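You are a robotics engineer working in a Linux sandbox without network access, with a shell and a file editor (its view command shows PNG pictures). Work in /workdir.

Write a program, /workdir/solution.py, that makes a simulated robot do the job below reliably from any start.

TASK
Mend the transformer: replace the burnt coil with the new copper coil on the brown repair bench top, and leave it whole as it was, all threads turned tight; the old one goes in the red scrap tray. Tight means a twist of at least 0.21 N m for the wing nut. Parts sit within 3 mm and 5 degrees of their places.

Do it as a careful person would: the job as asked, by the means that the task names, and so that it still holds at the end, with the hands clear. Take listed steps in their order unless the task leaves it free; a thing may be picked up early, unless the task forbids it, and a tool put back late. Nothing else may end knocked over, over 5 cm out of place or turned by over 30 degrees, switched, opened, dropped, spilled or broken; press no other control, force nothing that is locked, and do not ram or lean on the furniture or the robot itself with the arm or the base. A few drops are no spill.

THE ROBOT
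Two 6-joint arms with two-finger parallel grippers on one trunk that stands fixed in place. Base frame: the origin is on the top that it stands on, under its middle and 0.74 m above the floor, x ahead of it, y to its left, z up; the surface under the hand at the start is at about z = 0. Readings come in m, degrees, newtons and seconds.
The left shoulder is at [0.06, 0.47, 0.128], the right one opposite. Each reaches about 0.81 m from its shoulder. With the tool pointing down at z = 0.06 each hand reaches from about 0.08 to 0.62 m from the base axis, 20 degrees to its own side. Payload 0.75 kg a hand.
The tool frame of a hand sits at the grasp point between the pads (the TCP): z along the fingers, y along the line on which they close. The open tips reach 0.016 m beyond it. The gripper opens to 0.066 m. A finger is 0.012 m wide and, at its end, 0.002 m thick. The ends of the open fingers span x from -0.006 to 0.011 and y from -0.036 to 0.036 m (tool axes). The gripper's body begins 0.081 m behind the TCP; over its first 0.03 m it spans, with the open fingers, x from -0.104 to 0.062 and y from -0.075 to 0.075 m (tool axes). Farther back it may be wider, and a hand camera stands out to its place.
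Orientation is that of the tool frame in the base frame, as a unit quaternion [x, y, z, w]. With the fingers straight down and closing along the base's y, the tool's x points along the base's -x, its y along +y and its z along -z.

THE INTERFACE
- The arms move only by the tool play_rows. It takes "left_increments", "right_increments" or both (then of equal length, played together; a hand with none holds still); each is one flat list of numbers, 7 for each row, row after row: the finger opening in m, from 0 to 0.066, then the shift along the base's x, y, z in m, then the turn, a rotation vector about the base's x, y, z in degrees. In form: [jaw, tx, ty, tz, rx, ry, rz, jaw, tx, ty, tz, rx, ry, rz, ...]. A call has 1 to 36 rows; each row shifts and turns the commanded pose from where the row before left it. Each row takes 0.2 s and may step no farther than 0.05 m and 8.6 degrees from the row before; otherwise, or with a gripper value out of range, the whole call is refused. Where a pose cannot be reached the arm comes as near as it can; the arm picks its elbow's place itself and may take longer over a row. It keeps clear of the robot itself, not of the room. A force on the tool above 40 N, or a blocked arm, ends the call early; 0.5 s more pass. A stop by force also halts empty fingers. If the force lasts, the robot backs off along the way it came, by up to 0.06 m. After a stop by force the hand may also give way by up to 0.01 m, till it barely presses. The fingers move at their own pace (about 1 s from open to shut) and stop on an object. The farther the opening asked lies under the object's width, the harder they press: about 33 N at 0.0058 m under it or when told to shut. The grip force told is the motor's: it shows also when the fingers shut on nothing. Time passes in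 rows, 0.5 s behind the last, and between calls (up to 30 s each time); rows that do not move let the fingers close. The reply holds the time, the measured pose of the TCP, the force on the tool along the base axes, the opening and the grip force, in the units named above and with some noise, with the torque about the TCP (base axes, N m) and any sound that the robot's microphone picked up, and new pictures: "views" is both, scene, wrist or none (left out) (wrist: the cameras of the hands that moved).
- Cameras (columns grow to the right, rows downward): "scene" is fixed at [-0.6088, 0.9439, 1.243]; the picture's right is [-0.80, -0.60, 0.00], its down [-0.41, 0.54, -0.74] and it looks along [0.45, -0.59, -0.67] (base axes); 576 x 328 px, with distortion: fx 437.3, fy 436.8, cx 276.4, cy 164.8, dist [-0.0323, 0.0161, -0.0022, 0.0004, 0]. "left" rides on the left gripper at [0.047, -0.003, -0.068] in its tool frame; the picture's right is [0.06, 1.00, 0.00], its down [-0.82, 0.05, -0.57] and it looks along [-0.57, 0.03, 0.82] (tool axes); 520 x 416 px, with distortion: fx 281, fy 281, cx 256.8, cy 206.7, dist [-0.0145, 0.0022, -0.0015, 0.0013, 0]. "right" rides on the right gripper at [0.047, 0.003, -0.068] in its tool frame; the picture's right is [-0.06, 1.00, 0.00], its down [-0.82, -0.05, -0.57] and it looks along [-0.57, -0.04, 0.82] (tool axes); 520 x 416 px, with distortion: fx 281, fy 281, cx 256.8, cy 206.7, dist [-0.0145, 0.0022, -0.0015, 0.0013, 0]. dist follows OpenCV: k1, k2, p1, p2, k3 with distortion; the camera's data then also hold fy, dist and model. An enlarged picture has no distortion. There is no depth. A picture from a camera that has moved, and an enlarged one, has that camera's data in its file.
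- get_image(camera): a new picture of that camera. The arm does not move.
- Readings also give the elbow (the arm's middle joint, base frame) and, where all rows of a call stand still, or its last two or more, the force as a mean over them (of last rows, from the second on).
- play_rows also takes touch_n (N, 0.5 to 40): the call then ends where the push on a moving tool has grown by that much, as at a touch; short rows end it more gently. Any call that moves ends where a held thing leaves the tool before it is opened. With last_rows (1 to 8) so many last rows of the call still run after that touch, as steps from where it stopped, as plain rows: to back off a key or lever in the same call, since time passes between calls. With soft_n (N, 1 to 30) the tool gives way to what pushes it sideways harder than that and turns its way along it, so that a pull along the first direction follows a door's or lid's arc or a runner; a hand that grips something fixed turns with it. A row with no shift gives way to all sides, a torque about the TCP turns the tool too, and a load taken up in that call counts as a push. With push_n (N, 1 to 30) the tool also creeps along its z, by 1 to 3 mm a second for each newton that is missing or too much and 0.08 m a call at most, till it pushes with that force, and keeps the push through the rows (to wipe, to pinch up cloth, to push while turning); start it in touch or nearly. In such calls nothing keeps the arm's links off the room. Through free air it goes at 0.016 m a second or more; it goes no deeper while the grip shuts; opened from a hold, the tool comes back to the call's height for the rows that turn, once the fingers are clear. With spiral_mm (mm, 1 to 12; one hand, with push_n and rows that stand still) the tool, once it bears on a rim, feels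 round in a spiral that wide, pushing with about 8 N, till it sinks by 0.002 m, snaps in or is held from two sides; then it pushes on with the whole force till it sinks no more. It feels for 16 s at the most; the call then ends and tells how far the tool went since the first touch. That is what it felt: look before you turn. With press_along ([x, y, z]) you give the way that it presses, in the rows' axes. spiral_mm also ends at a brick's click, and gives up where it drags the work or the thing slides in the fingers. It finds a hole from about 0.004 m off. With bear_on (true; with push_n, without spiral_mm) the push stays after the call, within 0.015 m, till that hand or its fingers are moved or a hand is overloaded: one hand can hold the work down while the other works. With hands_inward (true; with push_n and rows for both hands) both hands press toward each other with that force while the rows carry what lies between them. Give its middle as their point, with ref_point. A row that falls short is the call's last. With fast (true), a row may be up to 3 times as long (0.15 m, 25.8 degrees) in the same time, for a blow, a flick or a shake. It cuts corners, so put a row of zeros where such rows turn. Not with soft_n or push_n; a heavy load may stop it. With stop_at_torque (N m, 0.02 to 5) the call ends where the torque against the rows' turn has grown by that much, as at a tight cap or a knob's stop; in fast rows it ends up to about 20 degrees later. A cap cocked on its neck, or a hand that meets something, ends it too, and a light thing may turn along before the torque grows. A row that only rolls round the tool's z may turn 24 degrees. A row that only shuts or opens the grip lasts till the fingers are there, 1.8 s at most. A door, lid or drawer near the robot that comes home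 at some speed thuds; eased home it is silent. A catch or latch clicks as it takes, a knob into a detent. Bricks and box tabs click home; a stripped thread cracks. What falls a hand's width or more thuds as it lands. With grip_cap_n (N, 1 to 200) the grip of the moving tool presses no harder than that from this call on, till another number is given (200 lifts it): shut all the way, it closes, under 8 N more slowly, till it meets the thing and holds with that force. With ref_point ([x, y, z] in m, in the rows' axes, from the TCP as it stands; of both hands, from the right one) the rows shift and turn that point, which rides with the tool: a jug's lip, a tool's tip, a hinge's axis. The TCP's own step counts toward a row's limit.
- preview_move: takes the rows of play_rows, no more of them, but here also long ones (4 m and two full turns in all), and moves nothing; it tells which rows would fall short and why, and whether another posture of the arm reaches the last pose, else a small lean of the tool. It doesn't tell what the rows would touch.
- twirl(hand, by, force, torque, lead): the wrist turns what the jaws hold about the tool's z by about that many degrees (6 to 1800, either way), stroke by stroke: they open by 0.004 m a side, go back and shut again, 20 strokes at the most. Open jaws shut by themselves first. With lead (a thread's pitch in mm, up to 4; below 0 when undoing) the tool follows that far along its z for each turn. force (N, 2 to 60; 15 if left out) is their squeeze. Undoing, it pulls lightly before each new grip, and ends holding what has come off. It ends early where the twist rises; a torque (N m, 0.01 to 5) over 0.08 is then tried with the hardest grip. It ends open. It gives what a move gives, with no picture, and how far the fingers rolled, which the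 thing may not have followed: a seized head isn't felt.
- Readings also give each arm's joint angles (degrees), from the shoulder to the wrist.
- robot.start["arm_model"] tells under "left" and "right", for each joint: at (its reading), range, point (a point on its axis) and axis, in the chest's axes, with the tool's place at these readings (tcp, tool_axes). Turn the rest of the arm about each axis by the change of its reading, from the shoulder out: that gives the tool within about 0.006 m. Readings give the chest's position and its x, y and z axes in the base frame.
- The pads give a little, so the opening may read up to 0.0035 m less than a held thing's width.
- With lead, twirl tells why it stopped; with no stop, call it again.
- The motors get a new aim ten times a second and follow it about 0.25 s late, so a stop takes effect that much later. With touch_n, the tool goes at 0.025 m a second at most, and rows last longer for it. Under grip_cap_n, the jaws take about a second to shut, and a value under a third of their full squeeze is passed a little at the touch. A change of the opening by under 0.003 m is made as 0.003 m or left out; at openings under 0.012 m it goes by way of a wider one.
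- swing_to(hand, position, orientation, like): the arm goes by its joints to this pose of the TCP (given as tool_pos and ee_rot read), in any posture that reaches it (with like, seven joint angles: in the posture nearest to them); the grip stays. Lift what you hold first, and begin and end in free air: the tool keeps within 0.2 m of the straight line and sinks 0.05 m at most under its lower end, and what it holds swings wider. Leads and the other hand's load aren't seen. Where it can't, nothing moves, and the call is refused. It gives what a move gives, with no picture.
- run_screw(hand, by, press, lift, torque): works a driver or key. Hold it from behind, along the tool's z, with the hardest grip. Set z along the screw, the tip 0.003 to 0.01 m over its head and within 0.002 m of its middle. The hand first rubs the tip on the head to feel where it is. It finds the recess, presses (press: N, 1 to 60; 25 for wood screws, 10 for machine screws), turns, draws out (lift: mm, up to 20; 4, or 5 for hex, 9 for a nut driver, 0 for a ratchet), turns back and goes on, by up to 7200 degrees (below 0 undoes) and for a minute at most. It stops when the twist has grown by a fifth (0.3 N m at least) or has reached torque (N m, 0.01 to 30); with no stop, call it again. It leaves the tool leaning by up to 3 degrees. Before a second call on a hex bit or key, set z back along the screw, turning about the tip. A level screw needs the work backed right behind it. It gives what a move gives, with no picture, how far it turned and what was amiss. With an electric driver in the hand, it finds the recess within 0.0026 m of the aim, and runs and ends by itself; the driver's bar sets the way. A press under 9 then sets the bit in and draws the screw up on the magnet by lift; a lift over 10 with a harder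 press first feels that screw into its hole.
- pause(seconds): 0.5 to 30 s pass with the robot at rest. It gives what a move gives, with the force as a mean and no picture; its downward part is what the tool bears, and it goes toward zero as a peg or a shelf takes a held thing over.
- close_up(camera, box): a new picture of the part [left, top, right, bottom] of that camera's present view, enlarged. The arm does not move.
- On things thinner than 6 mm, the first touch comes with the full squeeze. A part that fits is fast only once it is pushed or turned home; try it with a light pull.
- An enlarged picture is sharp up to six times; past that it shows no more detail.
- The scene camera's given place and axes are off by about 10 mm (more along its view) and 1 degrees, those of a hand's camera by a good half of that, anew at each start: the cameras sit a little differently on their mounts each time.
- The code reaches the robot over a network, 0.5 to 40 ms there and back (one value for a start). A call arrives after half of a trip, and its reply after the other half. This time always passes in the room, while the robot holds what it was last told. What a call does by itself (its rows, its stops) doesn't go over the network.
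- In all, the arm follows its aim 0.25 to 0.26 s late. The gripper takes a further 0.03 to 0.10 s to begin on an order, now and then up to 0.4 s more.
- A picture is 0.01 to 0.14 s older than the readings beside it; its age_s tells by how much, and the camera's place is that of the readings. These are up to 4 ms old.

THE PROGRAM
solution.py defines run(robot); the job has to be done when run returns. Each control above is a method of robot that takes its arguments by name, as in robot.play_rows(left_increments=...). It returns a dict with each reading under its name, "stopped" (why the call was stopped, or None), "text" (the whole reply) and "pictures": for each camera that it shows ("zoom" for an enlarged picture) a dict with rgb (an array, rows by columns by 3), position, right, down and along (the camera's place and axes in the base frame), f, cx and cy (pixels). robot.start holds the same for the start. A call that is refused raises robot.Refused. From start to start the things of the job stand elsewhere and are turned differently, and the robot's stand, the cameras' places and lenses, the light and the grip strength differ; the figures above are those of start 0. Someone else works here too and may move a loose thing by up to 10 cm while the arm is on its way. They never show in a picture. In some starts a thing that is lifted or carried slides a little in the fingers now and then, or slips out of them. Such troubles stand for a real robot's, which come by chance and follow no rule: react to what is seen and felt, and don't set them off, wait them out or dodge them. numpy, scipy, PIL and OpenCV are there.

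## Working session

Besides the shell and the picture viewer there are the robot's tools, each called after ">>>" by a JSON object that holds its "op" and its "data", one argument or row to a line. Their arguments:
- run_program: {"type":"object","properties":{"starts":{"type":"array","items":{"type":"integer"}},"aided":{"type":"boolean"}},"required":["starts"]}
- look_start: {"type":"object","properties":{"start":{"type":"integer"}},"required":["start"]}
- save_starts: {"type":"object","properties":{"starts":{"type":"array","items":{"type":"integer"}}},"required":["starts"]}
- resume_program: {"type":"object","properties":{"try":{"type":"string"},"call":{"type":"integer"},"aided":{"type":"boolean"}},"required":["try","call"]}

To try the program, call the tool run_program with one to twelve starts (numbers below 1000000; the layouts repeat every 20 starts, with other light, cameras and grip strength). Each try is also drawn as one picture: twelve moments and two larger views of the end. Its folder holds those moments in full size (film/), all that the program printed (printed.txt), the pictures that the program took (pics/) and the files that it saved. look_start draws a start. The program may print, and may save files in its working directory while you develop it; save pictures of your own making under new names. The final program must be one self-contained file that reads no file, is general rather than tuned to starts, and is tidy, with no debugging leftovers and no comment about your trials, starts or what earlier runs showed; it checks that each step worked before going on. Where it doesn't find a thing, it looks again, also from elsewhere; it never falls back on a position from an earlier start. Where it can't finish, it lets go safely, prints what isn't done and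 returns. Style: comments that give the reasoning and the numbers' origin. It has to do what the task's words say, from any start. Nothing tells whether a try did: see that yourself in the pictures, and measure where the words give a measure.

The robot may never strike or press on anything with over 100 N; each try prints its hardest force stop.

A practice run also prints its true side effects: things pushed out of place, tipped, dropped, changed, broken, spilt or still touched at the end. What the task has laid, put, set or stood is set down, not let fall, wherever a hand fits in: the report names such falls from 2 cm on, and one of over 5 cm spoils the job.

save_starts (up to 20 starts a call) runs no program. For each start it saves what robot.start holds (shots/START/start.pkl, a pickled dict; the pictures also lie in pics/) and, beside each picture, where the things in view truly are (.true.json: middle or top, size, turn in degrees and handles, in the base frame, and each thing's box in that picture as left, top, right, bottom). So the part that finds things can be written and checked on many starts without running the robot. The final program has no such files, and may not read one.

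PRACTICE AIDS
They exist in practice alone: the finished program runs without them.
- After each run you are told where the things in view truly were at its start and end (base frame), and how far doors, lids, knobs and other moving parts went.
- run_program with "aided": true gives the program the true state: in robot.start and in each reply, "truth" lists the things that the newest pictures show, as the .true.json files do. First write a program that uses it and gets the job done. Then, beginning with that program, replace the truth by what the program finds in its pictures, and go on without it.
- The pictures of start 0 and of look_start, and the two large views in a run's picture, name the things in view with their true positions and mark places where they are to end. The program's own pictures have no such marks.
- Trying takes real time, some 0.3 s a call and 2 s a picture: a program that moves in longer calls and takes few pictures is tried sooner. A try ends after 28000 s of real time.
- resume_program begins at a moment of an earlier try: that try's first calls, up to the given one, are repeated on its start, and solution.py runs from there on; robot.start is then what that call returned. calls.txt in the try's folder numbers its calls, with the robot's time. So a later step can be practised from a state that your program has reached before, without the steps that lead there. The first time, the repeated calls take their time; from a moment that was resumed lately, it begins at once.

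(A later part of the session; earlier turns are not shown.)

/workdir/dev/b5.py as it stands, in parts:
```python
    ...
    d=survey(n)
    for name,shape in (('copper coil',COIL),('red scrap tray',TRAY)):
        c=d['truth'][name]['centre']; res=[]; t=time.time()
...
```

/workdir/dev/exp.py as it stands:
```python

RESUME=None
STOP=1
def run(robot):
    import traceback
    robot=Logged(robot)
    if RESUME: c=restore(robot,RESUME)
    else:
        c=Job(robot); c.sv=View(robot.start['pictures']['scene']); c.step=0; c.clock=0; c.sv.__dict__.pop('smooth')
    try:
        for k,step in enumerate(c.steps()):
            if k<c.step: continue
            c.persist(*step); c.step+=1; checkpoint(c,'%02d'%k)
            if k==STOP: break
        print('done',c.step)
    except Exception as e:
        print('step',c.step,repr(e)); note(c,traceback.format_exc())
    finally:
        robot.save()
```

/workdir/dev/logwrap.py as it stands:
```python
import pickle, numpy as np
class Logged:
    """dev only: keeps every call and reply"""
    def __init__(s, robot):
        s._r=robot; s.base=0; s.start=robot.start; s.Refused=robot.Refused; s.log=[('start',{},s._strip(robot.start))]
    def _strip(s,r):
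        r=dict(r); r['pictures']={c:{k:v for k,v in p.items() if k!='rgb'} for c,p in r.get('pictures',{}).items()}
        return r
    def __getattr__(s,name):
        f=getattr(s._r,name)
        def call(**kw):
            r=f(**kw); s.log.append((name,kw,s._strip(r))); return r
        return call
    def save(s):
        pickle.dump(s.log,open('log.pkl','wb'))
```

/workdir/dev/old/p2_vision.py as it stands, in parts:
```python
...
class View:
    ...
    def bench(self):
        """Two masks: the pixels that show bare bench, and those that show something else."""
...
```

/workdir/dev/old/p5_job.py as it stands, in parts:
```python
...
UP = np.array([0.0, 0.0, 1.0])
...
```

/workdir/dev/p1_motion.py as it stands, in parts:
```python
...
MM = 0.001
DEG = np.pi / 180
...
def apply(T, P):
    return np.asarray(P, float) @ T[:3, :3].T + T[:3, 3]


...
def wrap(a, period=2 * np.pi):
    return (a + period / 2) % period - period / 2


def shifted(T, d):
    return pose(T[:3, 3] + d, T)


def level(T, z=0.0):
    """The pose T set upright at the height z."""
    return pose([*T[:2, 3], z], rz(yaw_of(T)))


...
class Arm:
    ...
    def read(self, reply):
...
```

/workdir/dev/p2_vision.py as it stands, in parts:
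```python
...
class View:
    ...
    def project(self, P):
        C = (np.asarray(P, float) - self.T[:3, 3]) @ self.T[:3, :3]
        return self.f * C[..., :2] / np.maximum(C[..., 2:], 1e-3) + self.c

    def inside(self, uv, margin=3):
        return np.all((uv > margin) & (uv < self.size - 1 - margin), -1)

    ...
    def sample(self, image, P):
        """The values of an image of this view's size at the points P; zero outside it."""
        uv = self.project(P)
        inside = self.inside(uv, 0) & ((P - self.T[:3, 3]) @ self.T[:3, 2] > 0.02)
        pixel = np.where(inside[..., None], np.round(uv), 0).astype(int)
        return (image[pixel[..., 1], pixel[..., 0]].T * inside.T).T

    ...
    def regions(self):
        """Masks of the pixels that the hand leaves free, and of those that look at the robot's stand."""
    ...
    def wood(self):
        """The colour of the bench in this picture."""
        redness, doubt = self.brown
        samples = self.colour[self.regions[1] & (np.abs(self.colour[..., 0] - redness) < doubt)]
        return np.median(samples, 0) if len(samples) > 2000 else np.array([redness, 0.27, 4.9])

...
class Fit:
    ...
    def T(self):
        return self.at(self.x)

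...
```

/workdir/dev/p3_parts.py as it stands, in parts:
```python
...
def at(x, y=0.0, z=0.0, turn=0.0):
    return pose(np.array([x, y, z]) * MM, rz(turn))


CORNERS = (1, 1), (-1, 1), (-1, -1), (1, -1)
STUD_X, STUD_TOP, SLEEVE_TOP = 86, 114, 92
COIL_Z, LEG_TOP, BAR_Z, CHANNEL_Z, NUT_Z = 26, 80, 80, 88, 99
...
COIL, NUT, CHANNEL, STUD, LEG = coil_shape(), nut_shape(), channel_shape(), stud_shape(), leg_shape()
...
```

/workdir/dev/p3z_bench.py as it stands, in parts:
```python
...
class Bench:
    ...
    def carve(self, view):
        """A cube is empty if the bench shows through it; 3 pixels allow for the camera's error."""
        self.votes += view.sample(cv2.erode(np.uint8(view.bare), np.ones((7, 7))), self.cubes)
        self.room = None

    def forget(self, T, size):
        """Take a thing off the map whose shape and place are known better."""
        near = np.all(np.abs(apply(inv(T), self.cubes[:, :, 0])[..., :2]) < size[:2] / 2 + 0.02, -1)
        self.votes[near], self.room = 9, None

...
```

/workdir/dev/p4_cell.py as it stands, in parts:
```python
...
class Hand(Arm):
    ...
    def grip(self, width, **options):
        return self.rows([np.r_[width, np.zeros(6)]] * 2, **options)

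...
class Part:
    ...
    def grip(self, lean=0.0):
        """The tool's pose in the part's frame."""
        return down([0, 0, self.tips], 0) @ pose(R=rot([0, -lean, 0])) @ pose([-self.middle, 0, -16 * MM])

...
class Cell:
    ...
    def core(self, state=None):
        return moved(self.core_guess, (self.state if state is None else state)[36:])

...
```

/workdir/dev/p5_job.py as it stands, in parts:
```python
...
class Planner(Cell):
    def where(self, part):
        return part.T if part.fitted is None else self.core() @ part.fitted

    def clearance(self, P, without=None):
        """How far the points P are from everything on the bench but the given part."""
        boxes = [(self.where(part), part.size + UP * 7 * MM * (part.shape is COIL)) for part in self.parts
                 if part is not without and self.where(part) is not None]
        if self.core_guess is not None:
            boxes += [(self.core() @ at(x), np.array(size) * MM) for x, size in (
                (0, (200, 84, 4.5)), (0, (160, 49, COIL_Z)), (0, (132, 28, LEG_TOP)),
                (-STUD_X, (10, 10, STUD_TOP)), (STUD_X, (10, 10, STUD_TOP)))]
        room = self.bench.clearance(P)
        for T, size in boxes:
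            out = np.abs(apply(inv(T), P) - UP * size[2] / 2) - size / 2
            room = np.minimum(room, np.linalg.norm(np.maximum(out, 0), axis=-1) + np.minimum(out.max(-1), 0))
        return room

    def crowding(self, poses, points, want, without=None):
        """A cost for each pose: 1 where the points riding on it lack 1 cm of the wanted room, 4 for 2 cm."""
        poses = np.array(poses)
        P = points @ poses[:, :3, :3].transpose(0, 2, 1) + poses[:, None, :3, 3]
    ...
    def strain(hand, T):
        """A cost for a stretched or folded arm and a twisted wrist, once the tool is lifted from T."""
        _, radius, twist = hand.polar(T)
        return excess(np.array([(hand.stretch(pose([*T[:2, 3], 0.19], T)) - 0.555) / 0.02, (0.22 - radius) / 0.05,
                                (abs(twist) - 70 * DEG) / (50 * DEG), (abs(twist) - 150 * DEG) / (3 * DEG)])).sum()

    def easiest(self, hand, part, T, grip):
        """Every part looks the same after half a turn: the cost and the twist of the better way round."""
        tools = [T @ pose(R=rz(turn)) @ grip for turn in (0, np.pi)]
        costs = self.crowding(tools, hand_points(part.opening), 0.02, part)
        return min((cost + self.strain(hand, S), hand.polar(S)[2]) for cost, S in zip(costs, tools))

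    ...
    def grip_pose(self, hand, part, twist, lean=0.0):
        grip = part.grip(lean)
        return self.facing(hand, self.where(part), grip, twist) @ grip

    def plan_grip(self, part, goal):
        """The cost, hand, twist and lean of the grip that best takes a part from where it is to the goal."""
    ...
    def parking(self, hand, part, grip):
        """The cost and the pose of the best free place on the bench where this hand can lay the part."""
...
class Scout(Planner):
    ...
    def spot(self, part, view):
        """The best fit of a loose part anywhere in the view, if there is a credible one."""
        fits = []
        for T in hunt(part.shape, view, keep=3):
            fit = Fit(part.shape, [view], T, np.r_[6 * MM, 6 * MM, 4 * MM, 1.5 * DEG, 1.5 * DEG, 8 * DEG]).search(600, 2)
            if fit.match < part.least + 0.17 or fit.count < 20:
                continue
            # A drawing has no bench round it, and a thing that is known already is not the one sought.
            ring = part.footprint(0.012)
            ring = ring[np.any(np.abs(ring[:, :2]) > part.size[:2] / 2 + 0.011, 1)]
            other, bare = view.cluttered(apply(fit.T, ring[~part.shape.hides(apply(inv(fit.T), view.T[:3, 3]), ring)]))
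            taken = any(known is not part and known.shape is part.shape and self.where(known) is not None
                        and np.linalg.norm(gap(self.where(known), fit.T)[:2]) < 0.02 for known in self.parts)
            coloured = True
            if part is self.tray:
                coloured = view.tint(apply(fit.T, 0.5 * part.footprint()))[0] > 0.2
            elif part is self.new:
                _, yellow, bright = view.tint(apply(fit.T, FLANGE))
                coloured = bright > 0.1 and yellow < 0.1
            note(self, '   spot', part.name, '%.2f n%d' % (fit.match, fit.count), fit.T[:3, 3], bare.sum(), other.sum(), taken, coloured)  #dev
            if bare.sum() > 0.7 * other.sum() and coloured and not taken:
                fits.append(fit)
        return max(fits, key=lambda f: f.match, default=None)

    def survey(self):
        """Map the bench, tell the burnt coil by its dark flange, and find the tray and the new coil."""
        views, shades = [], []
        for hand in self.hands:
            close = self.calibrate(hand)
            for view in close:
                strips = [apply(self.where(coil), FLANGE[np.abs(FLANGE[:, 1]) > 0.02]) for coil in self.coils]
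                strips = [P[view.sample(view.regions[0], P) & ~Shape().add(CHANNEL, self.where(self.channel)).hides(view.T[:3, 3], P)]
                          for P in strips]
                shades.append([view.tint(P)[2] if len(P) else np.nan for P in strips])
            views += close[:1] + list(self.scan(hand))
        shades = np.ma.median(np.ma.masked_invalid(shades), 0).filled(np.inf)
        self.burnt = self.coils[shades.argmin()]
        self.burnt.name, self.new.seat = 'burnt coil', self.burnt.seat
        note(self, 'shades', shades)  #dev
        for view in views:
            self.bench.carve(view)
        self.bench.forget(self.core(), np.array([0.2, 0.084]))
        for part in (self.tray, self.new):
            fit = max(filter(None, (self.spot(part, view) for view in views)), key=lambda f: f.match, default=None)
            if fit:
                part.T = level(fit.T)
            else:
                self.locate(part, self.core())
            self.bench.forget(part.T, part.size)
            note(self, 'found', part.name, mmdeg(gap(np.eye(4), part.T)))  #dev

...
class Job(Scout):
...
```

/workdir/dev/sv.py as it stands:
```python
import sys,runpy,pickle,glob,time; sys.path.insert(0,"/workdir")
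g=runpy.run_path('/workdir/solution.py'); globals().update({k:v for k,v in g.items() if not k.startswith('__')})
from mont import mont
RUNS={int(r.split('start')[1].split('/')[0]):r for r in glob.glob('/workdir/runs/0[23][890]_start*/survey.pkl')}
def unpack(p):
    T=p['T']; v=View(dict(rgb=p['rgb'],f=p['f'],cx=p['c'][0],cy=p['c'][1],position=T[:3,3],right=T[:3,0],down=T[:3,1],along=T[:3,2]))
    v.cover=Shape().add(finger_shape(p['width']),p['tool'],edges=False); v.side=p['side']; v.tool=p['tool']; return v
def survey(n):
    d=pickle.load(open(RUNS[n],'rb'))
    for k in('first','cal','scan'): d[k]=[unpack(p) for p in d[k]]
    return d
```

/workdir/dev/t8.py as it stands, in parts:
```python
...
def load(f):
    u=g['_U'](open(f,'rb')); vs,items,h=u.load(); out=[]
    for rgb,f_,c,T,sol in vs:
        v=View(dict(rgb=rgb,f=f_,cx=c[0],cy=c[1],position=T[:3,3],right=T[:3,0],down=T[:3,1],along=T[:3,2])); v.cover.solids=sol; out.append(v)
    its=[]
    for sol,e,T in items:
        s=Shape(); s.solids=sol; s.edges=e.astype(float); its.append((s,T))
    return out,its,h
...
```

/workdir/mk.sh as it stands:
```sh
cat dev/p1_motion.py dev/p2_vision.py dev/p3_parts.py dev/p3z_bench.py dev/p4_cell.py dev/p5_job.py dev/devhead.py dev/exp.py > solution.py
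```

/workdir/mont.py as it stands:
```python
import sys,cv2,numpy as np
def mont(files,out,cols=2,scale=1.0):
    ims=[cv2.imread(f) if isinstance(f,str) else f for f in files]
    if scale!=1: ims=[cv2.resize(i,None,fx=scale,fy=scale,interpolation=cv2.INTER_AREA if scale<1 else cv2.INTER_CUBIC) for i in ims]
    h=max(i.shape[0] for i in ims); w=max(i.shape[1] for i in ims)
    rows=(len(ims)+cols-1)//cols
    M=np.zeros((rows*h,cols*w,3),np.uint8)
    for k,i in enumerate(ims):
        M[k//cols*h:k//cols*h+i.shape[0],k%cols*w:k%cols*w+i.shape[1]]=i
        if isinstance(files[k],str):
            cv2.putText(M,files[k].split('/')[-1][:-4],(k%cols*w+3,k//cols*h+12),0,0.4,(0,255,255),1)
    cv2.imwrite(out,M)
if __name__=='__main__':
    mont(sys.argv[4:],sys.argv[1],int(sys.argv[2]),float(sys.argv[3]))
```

```bash
cd /workdir && python3 - <<'EOF'
s=open('dev/p5_job.py').read()
a=s.index("        boxes = [(self.where(part), part.size"); b=s.index("        for T, size in boxes:")
s=s[:a]+'''        room = self.bench.clearance(P)
        if self.core_guess is None:
            return room
        boxes = [(self.where(part), part.size + UP * 7 * MM * (part.shape is COIL)) for part in self.parts
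                 if part is not without and self.where(part) is not None]
        boxes += [(self.core() @ at(x), np.array(size) * MM) for x, size in (
            (0, (200, 84, 4.5)), (0, (160, 49, COIL_Z)), (0, (132, 28, LEG_TOP)),
            (-STUD_X, (10, 10, STUD_TOP)), (STUD_X, (10, 10, STUD_TOP)))]
'''+s[b:]
open('dev/p5_job.py','w').write(s)
EOF
sh mk.sh; ls shots | head -3; cat > dev/b7.py <<'EOF'
from sv import *
import types
ims=[]
for n in map(int,sys.argv[1:]):
    d=survey(n); t0=time.time()
    start=pickle.load(open('/workdir/shots/%d/start.pkl'%n,'rb'))
    c=Job(types.SimpleNamespace(start=start)); c.core_guess=d['core']
    g['Job'].spot.__globals__['note']=lambda *a:None
    for s in('left','right'):
        w=[v for v in d['first'] if v.side==s][0].wood[0]
        for v in d['scan']+d['cal']:
            if v.side==s: v.brown=(w,0.05)
    views=d['scan']+d['cal'][::3]
    for v in views: c.bench.carve(v)
    c.bench.forget(c.core(),np.array([0.2,0.084]))
    out=[n]
    for part,name in((c.tray,'red scrap tray'),(c.new,'copper coil')):
        fits=[f for f in (c.spot(part,v) for v in views) if f]
        out+=[name[:3],[int(np.linalg.norm(f.T[:2,3]-d['truth'][name]['centre'][:2])/MM) for f in sorted(fits,key=lambda f:-f.match)]]
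        part.T=level(max(fits,key=lambda f:f.match).T); c.bench.forget(part.T,part.size)
    L,R=c.hands; marks=[]
    for part,hands in((c.nuts[0],[R]),(c.nuts[1],[L]),(c.channel,[L,R]),(c.bar,[L,R])):
        opts=[]
        for h in hands:
            cost,tw=c.easiest(h,part,c.where(part),part.grip()); p=c.parking(h,part,part.grip())
            opts.append((cost+2*c.strain(h,c.grip_pose(h,part,tw))+p[0],h.side,p))
        o=min(opts); part.fitted=None; part.T=o[2][1]; out+=['%s%.1f'%(o[1][0],o[2][0])]
    for part,goal in((c.coils[1],shifted(c.tray.T,UP*0.03)),(c.new,c.core()@c.new.seat)):
        cost,h,tw,lean=c.plan_grip(part,goal); out+=['| %s %.1f tw%.0f lean%.0f'%(h.side[0],cost,tw/DEG,lean/DEG)]
        if part is c.coils[1]: part.fitted=None
    print(*out,'%.0fs'%(time.time()-t0),flush=True)
    H=np.cumprod(c.bench.votes==0,2).sum(2); H=np.maximum(H,c.bench.votes[...,0]<2)
    im=cv2.applyColorMap(np.uint8(H*8.5),cv2.COLORMAP_TURBO); im[H==0]=255
    im=cv2.resize(im[::-1,::-1],None,fx=4,fy=4,interpolation=cv2.INTER_NEAREST)
    for p in c.parts:
        if c.where(p) is None: continue
        q=apply(c.where(p),[[a*p.size[0]/2,b*p.size[1]/2,0] for a,b in CORNERS])
        cv2.polylines(im,[np.int32(np.c_[(0.545-q[:,1])*400,(0.545-q[:,0])*400])],True,(0,0,0))
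    cv2.putText(im,str(n),(5,20),0,0.7,(0,0,0),2); cv2.imwrite('/tmp/map%02d.png'%n,im)
EOF
cd dev && (OMP_NUM_THREADS=1 python3 b7.py $(seq 0 9) > /tmp/a.txt 2>&1 & OMP_NUM_THREADS=1 python3 b7.py $(seq 10 19) > /tmp/b.txt 2>&1; wait; cat /tmp/a.txt /tmp/b.txt); cd ..; python3 mont.py /tmp/m.png 5 0.85 /tmp/map??.png
```

```text
0
1
10
Still running in the background as job /tmp/bash_jobs.1000/012274ce16ab (pid 5207).
```

```bash
cat /tmp/a.txt /tmp/b.txt; top -bn1 | head -12
```

```text
0 red [8, 9, 12, 10, 10] cop [7, 9, 7, 4] r0.7 l0.6 r1.2 r1.3 | l 0.5 tw-12 lean5 | r 0.0 tw-75 lean0 66s
1 red [8, 15, 9] cop [3, 1, 3, 3, 3] r0.5 l0.4 l0.8 l0.8 | l 0.2 tw-23 lean5 | r 0.7 tw-78 lean10 65s
2 red [1, 3, 2, 6, 4, 3] cop [2, 2, 13, 4] r0.5 l0.6 r0.7 r1.2 | l 0.6 tw-11 lean5 | r 10.1 tw45 lean-15 62s
3 red [4, 5, 8, 2, 1, 8] cop [4, 3, 5, 0] r0.7 l0.6 r1.2 r1.3 | l 0.4 tw-10 lean5 | r 0.0 tw-41 lean0 64s
4 red [3, 1, 2, 2, 33, 6] cop [4, 3, 6, 4, 1, 6] r0.4 l0.7 r0.6 r2.4 | l 2.2 tw-5 lean15 | r 2.3 tw-17 lean10 75s
5 red [9, 10, 9, 10, 11] cop [8, 8, 2] r0.5 l0.5 l0.7 l0.9 | l 0.0 tw-16 lean0 | r 2.1 tw135 lean0 68s
6 red [9, 8, 7, 10] cop [2, 7, 7, 4, 5, 10] r0.9 l0.5 l0.6 l0.7 | l 0.0 tw-12 lean0 | r 0.0 tw34 lean0 67s
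7 red [4, 1] cop [1, 3, 7, 3, 5, 6] r0.5 l0.5 r0.7 r1.2 | l 0.7 tw-15 lean10 | r 1.7 tw4 lean-10 66s
8 red [9, 10, 11, 10, 12] cop [2, 2, 4] r0.5 l0.6 r0.7 r1.0 | l 0.6 tw-12 lean5 | r 0.1 tw-53 lean0 72s
10 red [4, 5, 13, 14, 6, 7] cop [4, 3, 11, 3, 9] r0.5 l0.6 r0.7 r1.2 | l 0.7 tw-11 lean5 | r 2.1 tw7 lean15 70s
11 red [14, 16, 15, 16, 15, 16] cop [6, 3, 6, 14, 9] r0.6 l0.6 r1.2 r1.3 | l 0.4 tw-12 lean5 | r 0.1 tw88 lean0 65s
12 red [12, 9, 13] cop [8, 3, 2, 3] r0.5 l0.4 l0.7 l0.8 | l 0.0 tw-27 lean0 | r 6.8 tw69 lean10 66s
13 red [3, 3, 11, 10, 5, 6] cop [3, 5, 4, 2] r0.6 l0.6 r1.3 r1.2 | l 0.7 tw-11 lean10 | r 0.1 tw86 lean0 61s
14 red [2, 2, 1, 1] cop [4, 7, 6, 0] r0.4 l0.5 r0.8 r0.6 | l 1.7 tw-21 lean10 | r 1.3 tw-74 lean0 69s
15 red [3, 0, 4, 3, 2, 2] cop [3, 4, 2, 3, 6, 4] r0.5 l0.6 r1.3 r0.8 | l 0.6 tw-5 lean5 | r 0.3 tw-87 lean0 69s
16 red [3, 1, 3, 1, 1, 34] cop [5, 1, 3, 2, 6, 5] r0.6 l0.7 r1.1 r6.5 | l 2.2 tw-4 lean15 | r 0.0 tw-11 lean0 70s
17 red [0, 3, 0, 6] cop [1, 4, 4, 5, 9] r0.5 l0.5 r0.7 r0.6 | l 0.9 tw-16 lean10 | r 0.0 tw-37 lean0 63s
18 red [6, 8, 6, 12, 42] cop [4, 4, 3, 0, 3] r0.7 l0.6 r1.0 r1.0 | l 3.8 tw-15 lean20 | r 0.1 tw87 lean0 71s
top - 23:10:10 up  4:29,  0 users,  load average: 2.55, 2.11, 1.49
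Tasks: 85 total, 3 running, 82 sleep, 0 d-sleep, 0 stopped, 0 zombie
%Cpu(s):100.0 us,  0.0 sy,  0.0 ni,  0.0 id,  0.0 wa,  0.0 hi,  0.0 si,  0.0 st 
MiB Mem :   3984.7 total,   2088.7 free,   1487.9 used,    632.3 buff/cache     
MiB Swap:      0.0 total,      0.0 free,      0.0 used.   2496.8 avail Mem 

  PID USER      PR  NI    VIRT    RES    SHR S  %CPU  %MEM     TIME+ COMMAND
 5216 agent     20   0  977308 604976  52892 R  97.2  14.8   9:55.31 python3.13
 5219 agent     20   0 1008992 637672  52956 R  92.3  15.6   9:55.89 python3.13
    1 root      10 -10   66024  14024  10132 S   0.0   0.3   0:52.55 process_a+
    2 root      20   0       0      0      0 S   0.0   0.0   0:00.00 kthreadd
    3 root      20   0       0      0      0 S   0.0   0.0   0:00.00 pool_work+
```

```bash
tail -1 /tmp/a.txt; tail -1 /tmp/b.txt
```

```text
9 red [3, 4, 1, 4, 33, 6] cop [2, 4, 2, 12] r0.4 l0.7 r0.6 r0.9 | l 2.1 tw-5 lean15 | r 0.1 tw84 lean0 69s
19 red [3, 2, 1, 0, 1, 4] cop [2, 4, 2, 1] r0.6 l0.6 r2.7 r2.7 | l 1.6 tw-5 lean10 | r 1.2 tw31 lean-10 80s
```

View /tmp/m.png

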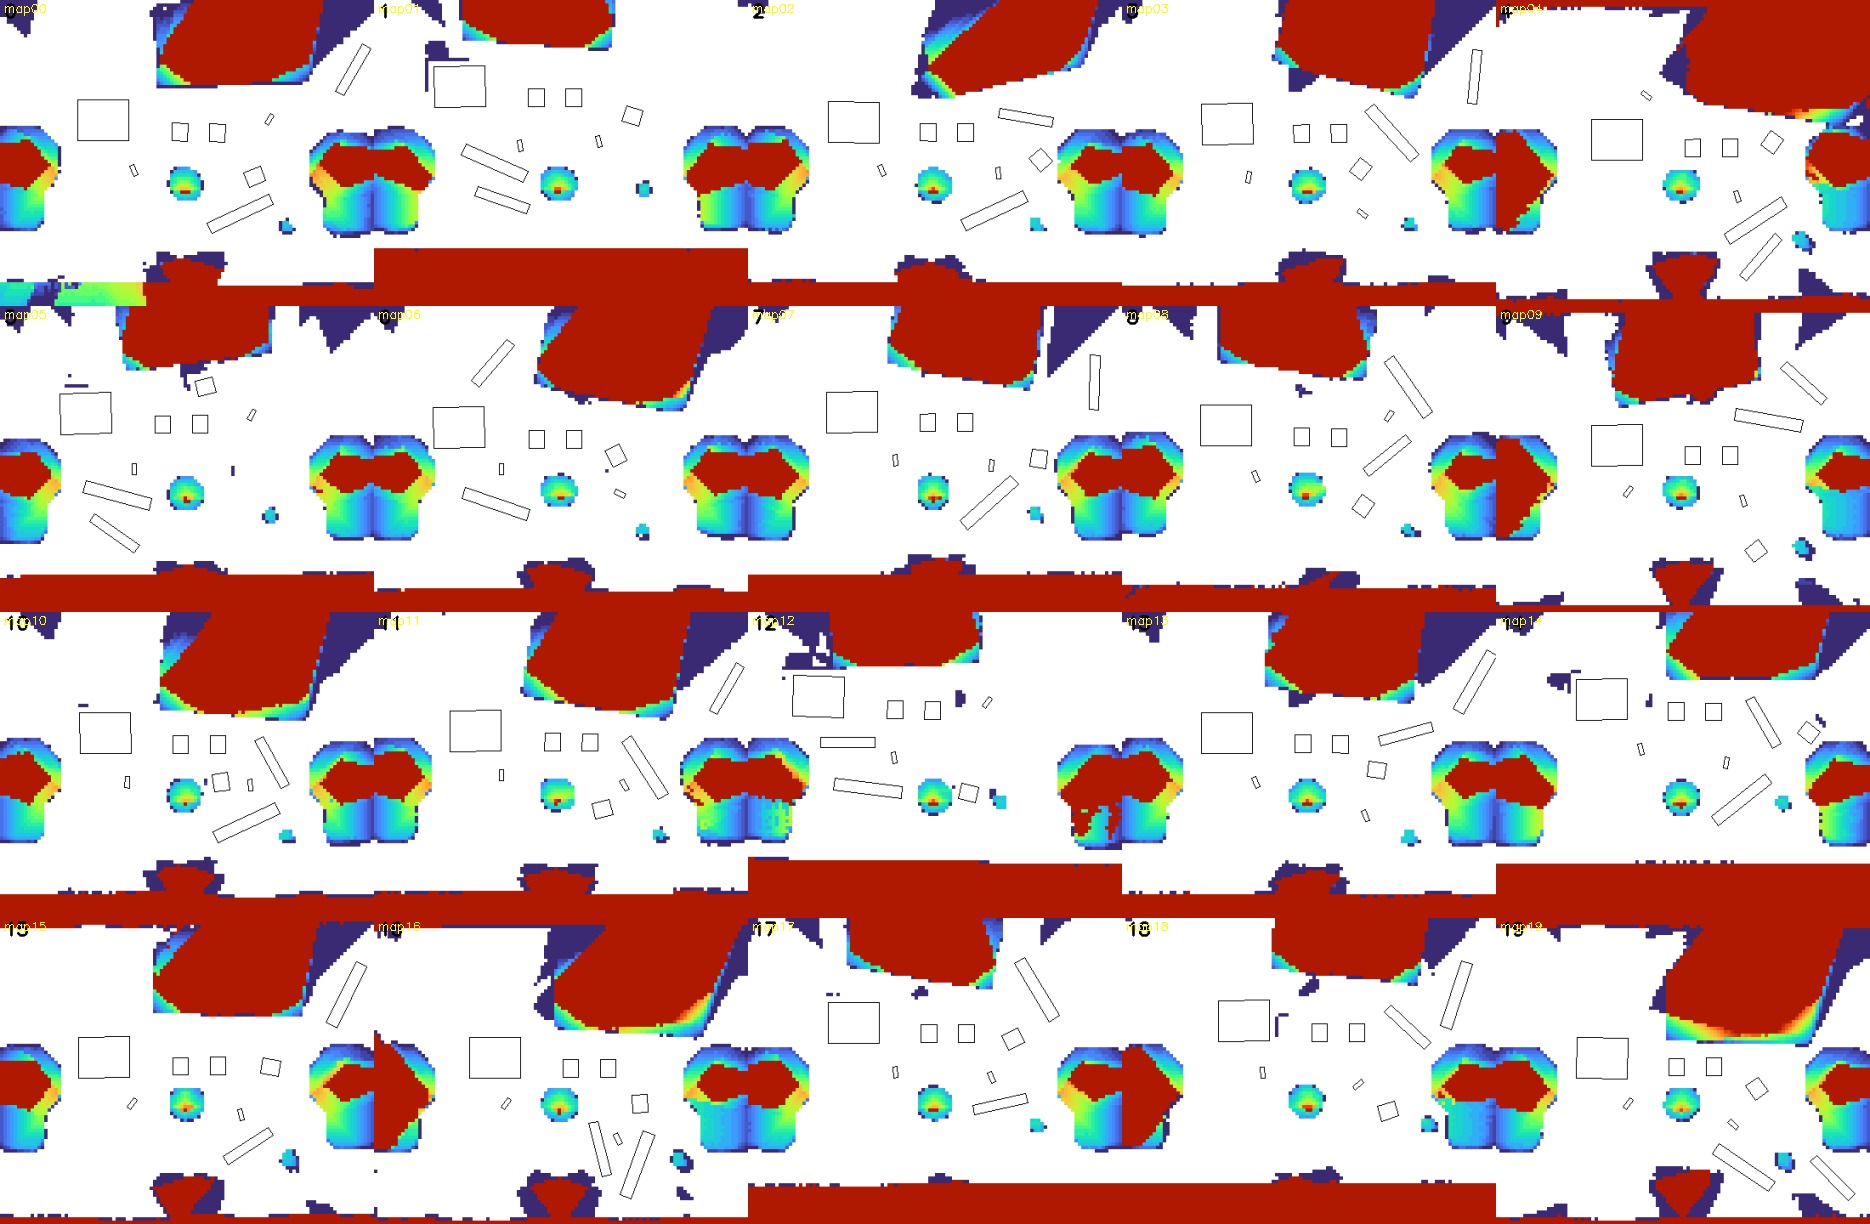

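```bash
cd /workdir && python3 - <<'EOF'
s=open('dev/p5_job.py').read()
s=s.replace('''            fit = max(filter(None, (self.spot(part, view) for view in views)), key=lambda f: f.match, default=None)
            if fit:
''','''            fits = []
            for view in views:
                fits += filter(None, [self.spot(part, view)])
                if fits and fits[-1].match > 0.75:
                    break
            if fits:
                fit = max(fits, key=lambda f: f.match)
''')
open('dev/p5_job.py','w').write(s)
EOF
sed -i 's/^STOP=1/STOP=None/' dev/exp.py; sh mk.sh
```

```text
(no output)
```

>>> {"op": "run_program", "data": {
  "starts": [1,0]
}}

```text
start 1: the program ran to its end; ended at 1190 s after 767 calls; force stops 0; side effects: none; picture: runs/032_start1/film.png
truly, at the start (base frame, m): copper coil middle [0.255, 0.065, 0.056], turned -90.0 degrees; copper coil middle [0.2, -0.216, 0.03], turned -18.0 degrees; copper coil middle [0.255, -0.045, 0.056], turned -90.0 degrees; clamp channel middle [0.255, 0.01, 0.093], turned -90.0 degrees; wing nut middle [0.255, 0.096, 0.107], turned -90.0 degrees; wing nut middle [0.255, -0.076, 0.107], turned -90.0 degrees; burnt coil middle [0.255, 0.01, 0.056], turned -90.0 degrees; red scrap tray top [0.285, 0.285, 0.004], turned -90.0 degrees; transformer core middle [0.255, 0.01, 0.057], turned -90.0 degrees; leaflet middle [0.508, 0.052, 0.133], turned -94.0 degrees; red scrap tray middle [0.285, 0.285, 0.015], turned -90.0 degrees; yellow wound tooth middle [-0.015, -0.25, 0.034], turned -84.0 degrees
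truly, at the end (base frame, m): copper coil middle [0.255, 0.065, 0.056], turned -90.0 degrees; copper coil middle [0.255, 0.01, 0.056], turned 90.0 degrees; copper coil middle [0.255, -0.045, 0.056], turned -90.0 degrees; clamp channel middle [0.255, 0.011, 0.093], turned -90.0 degrees; wing nut middle [0.255, 0.096, 0.107], turned -137.0 degrees; wing nut middle [0.255, -0.076, 0.107], turned 54.0 degrees; burnt coil middle [0.283, 0.286, 0.034], turned -39.0 degrees; yellow wound tooth middle [-0.015, -0.25, 0.034], turned -84.0 degrees; red scrap tray middle [0.285, 0.285, 0.015], turned -90.0 degrees; transformer core middle [0.255, 0.01, 0.057], turned -90.0 degrees
done 16

start 0: the program ran to its end; ended at 1173 s after 760 calls; force stops 0; side effects: none; picture: runs/032_start0/film.png
truly, at the start (base frame, m): copper coil middle [0.155, 0.015, 0.056], turned -90.0 degrees; copper coil middle [0.031, -0.209, 0.03], turned -157.0 degrees; copper coil middle [0.155, -0.095, 0.056], turned -90.0 degrees; clamp channel middle [0.155, -0.04, 0.093], turned -90.0 degrees; burnt coil middle [0.155, -0.04, 0.056], turned -90.0 degrees; red scrap tray top [0.185, 0.235, 0.004], turned -90.0 degrees; leaflet middle [0.392, -0.133, 0.133], turned -88.0 degrees; red scrap tray middle [0.185, 0.235, 0.015], turned -90.0 degrees; transformer core middle [0.155, -0.04, 0.057], turned -90.0 degrees
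truly, at the end (base frame, m): copper coil middle [0.155, 0.015, 0.056], turned -90.0 degrees; copper coil middle [0.155, -0.04, 0.056], turned -90.0 degrees; copper coil middle [0.155, -0.095, 0.056], turned -90.0 degrees; clamp channel middle [0.155, -0.041, 0.093], turned -90.0 degrees; wing nut middle [0.155, 0.046, 0.107], turned -143.0 degrees; wing nut middle [0.155, -0.126, 0.107], turned 47.0 degrees; burnt coil middle [0.185, 0.239, 0.034], turned -60.0 degrees; red scrap tray top [0.185, 0.235, 0.004], turned -90.0 degrees; red scrap tray middle [0.185, 0.235, 0.015], turned -90.0 degrees; transformer core middle [0.155, -0.04, 0.057], turned -90.0 degrees; leaflet middle [0.392, -0.133, 0.133], turned -88.0 degrees; yellow wound tooth middle [-0.115, -0.3, 0.034], turned -84.0 degrees
done 16
```

```bash
cd /workdir; cp solution.py dev/old/sol_032.py; grep -E "MISHAP|STOPPED|GRIP|wrench|entered|plan|parking|free|shades|found|checkpoint|sighting|options" runs/032_start0/notes.txt | cut -c1-230
```

```text
[6 9] sighting left [(0.71, [0.141, -0.043]), (0.5, [0.144, -0.119]), (0.37, [0.372, -0.11]), (0.42, [0.329, -0.03])]
[8 18] sighting right [(0.75, [0.153, -0.008]), (0.53, [0.157, 0.046]), (0.45, [0.398, -0.227]), (0.44, [0.325, -0.22])]
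[8 18] == checkpoint 00 call 8
[68 160] shades [ 0.47 -0.61  0.42]
[68 160] found scrap tray [185.87 240.15   0.     0.     0.    88.93]
[68 160] found new coil [  20.19 -205.24    0.      0.      0.     21.54]
[68 160] == checkpoint 01 call 68
[86 221] wrench 134 None [0.06 0.09 0.03 0.02 0.03 0.02 0.04 0.01 0.07] 0.0112
[156 317] parking wing nut 0.6 [ 178.04 -238.44    0.      0.      0.     63.  ]
[159 323]    free? 0 20 20
[172 339] == checkpoint 02 call 172
[195 374] wrench 135 None [0.05 0.05 0.05 0.04 0.07 0.06 0.03 0.05 0.04] 0.012
[264 466] parking wing nut 0.6 [ 43.25 150.34   0.     0.     0.   -68.  ]
[267 473]    free? 2 18 20
[279 487] == checkpoint 03 call 279
[279 487] options [(np.float64(8.3), 'left'), (np.float64(2.8), 'right')]
[293 510] parking clamp channel 1.0 [-104.84 -172.73    0.      0.      0.    119.  ]
[296 516]    free? 0 0 65
[308 530] == checkpoint 04 call 308
[308 530] options [(np.float64(10.9), 'left'), (np.float64(5.3), 'right')]
[321 549] parking laminated bar 1.3 [ 319.96 -474.64    0.      0.      0.    -26.  ]
[325 561]    free? 0 0 44
[338 576] == checkpoint 05 call 338
[338 576] plan 0.53015535870947 left -11.659089456883853 5.0
[365 622] == checkpoint 06 call 365
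[365 622] plan 0.015454679474799197 right -76.21584255648403 0.0
[369 630] MISHAP Missing install ['new coil']
[371 636] plan 0.005680271874863501 right -73.76837892032619 0.0
[405 683] entered [0. 0.] 10.290009047414728 6.683567617001576 0.0 [-2.  -4.4 -7.6]
[412 692] == checkpoint 07 call 412
[412 692] plan 4.048558858603392 right -24.612182080352614 0.0
[452 751] entered [0. 0.] 8.791022865054677 4.739929782803359 0.9896269952601408 [-1.3 -5.7 -7.6]
[459 758] == checkpoint 08 call 459
[459 758] plan 1.856165613309893 right 0.17117421535833502 0.0
[494 803] entered [0. 0.] 10.989082493172457 6.954873004455855 0.6710720981762789 [-0.2  1.3 -3.2]
[501 810] == checkpoint 09 call 501
[501 810] plan 2.1933031992961314 right -0.14528706914394188 0.0
[531 852] entered [0. 0.] 12.710835509074618 8.119437024141252 0.0 [-0.9 -0.8 -4.5]
[595 940] == checkpoint 10 call 595
[595 940] plan 2.1931145126164093 left 25.024464838316877 0.0
[621 982] entered [0. 0.] 11.991581552515202 9.663176654579164 0.0 [ 1.5 -4.8 -0.3]
[683 1070] == checkpoint 11 call 683
[707 1097] wrench -118 None [0.04 0.05 0.1  0.05 0.07 0.17 0.21 0.25 0.34 0.38 0.4  0.44 0.48 0.47 0.5 ] 0.0115
[709 1099] == checkpoint 12 call 709
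[739 1140] wrench -146 None [0.09 0.15 0.14 0.12 0.13 0.14 0.18 0.1  0.18 0.25 0.31 0.34 0.32 0.37 0.38 0.42 0.4  0.45 0.47 0.49 0.55] 0.0127
[741 1142] == checkpoint 13 call 741
[757 1166] wrench -38 None [0.04 0.12 0.46 0.67] 0.0127
[759 1168] == checkpoint 14 call 759
[760 1173] == checkpoint 15 call 760
```

View /workdir/runs/032_start0/film.png

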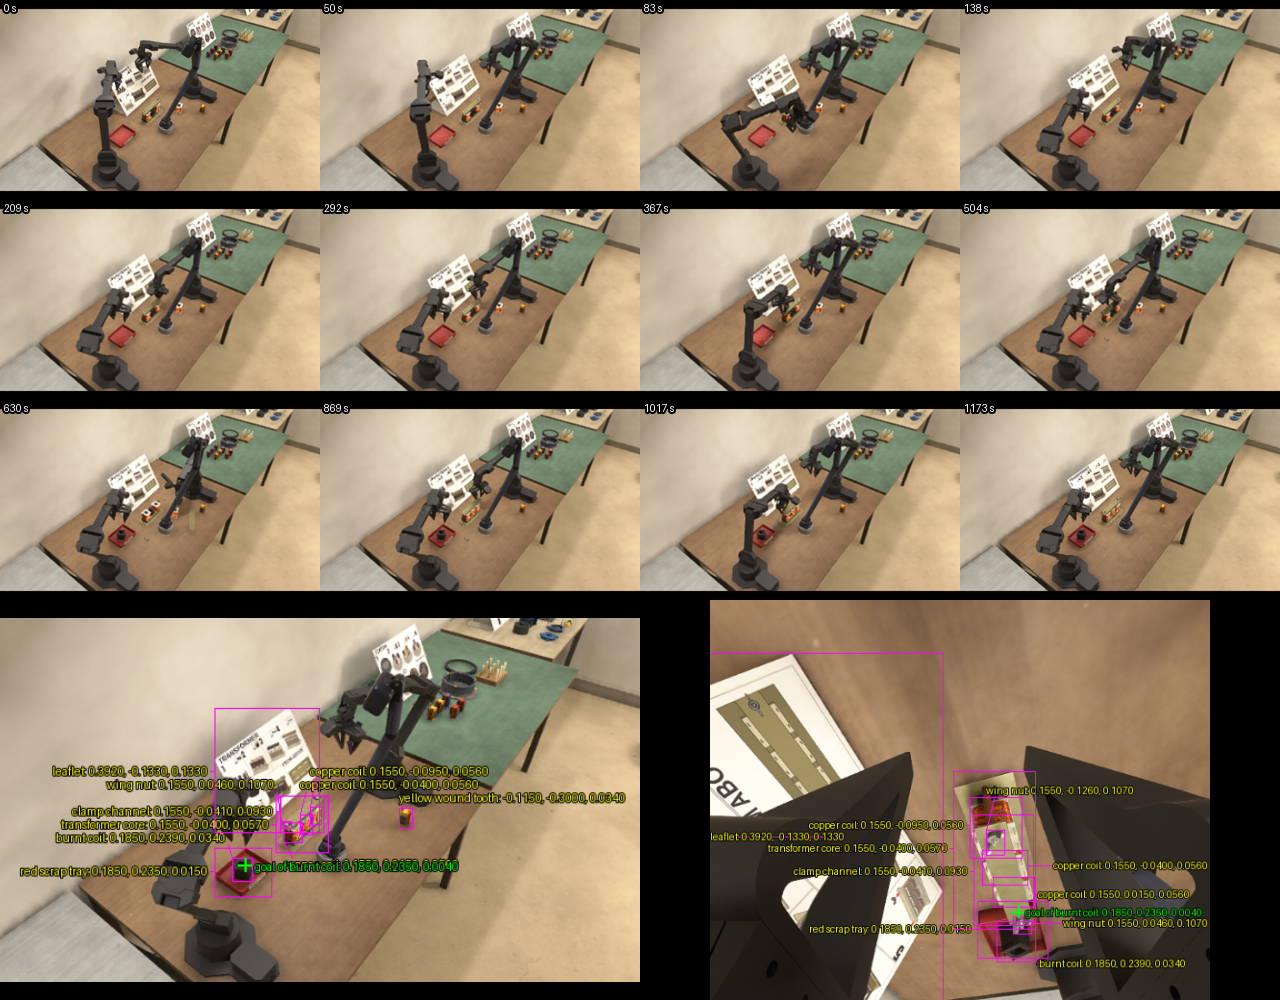

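```bash
cd /workdir && ls -l --time-style=full-iso runs/032_start?/ck_00.pkl runs/032_start?/ck_15.pkl | cut -c30-; cat > dev/b8.py <<'EOF'
from sv import *
ims=[]
for n in (0,6,13,15,16):
    d=survey(n); t=d['truth']['copper coil']; p=np.array(t['centre'])
    for v in d['scan']+d['cal']:
        u=v.project(p); dist=np.linalg.norm(p-v.T[:3,3])
        if v.inside(u,35) and v.sample(v.regions[0],p[None])[0] and dist<0.42 and (p-v.T[:3,3])@v.T[:3,2]>0:
            h=int(0.055*281/dist); im=cv2.resize(cv2.getRectSubPix(v.rgb[:,:,::-1].copy(),(2*h,2*h),tuple(u)),(300,300),interpolation=cv2.INTER_CUBIC)
            e=v.T[:3,3]-p; cv2.putText(im,'%d from %.0f'%(n,wrap(np.arctan2(e[1],e[0])-t['yaw']*DEG)/DEG),(3,14),0,0.5,(255,255,0)); ims.append(im)
mont(ims[:24],'/tmp/m.png',6)
EOF
cd dev; python3 b8.py
```

```text
7858 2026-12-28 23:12:20.323626416 +0000 runs/032_start0/ck_00.pkl
9960 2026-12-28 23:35:17.167676739 +0000 runs/032_start0/ck_15.pkl
7858 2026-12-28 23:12:18.445547407 +0000 runs/032_start1/ck_00.pkl
9960 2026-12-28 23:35:10.379676491 +0000 runs/032_start1/ck_15.pkl
```

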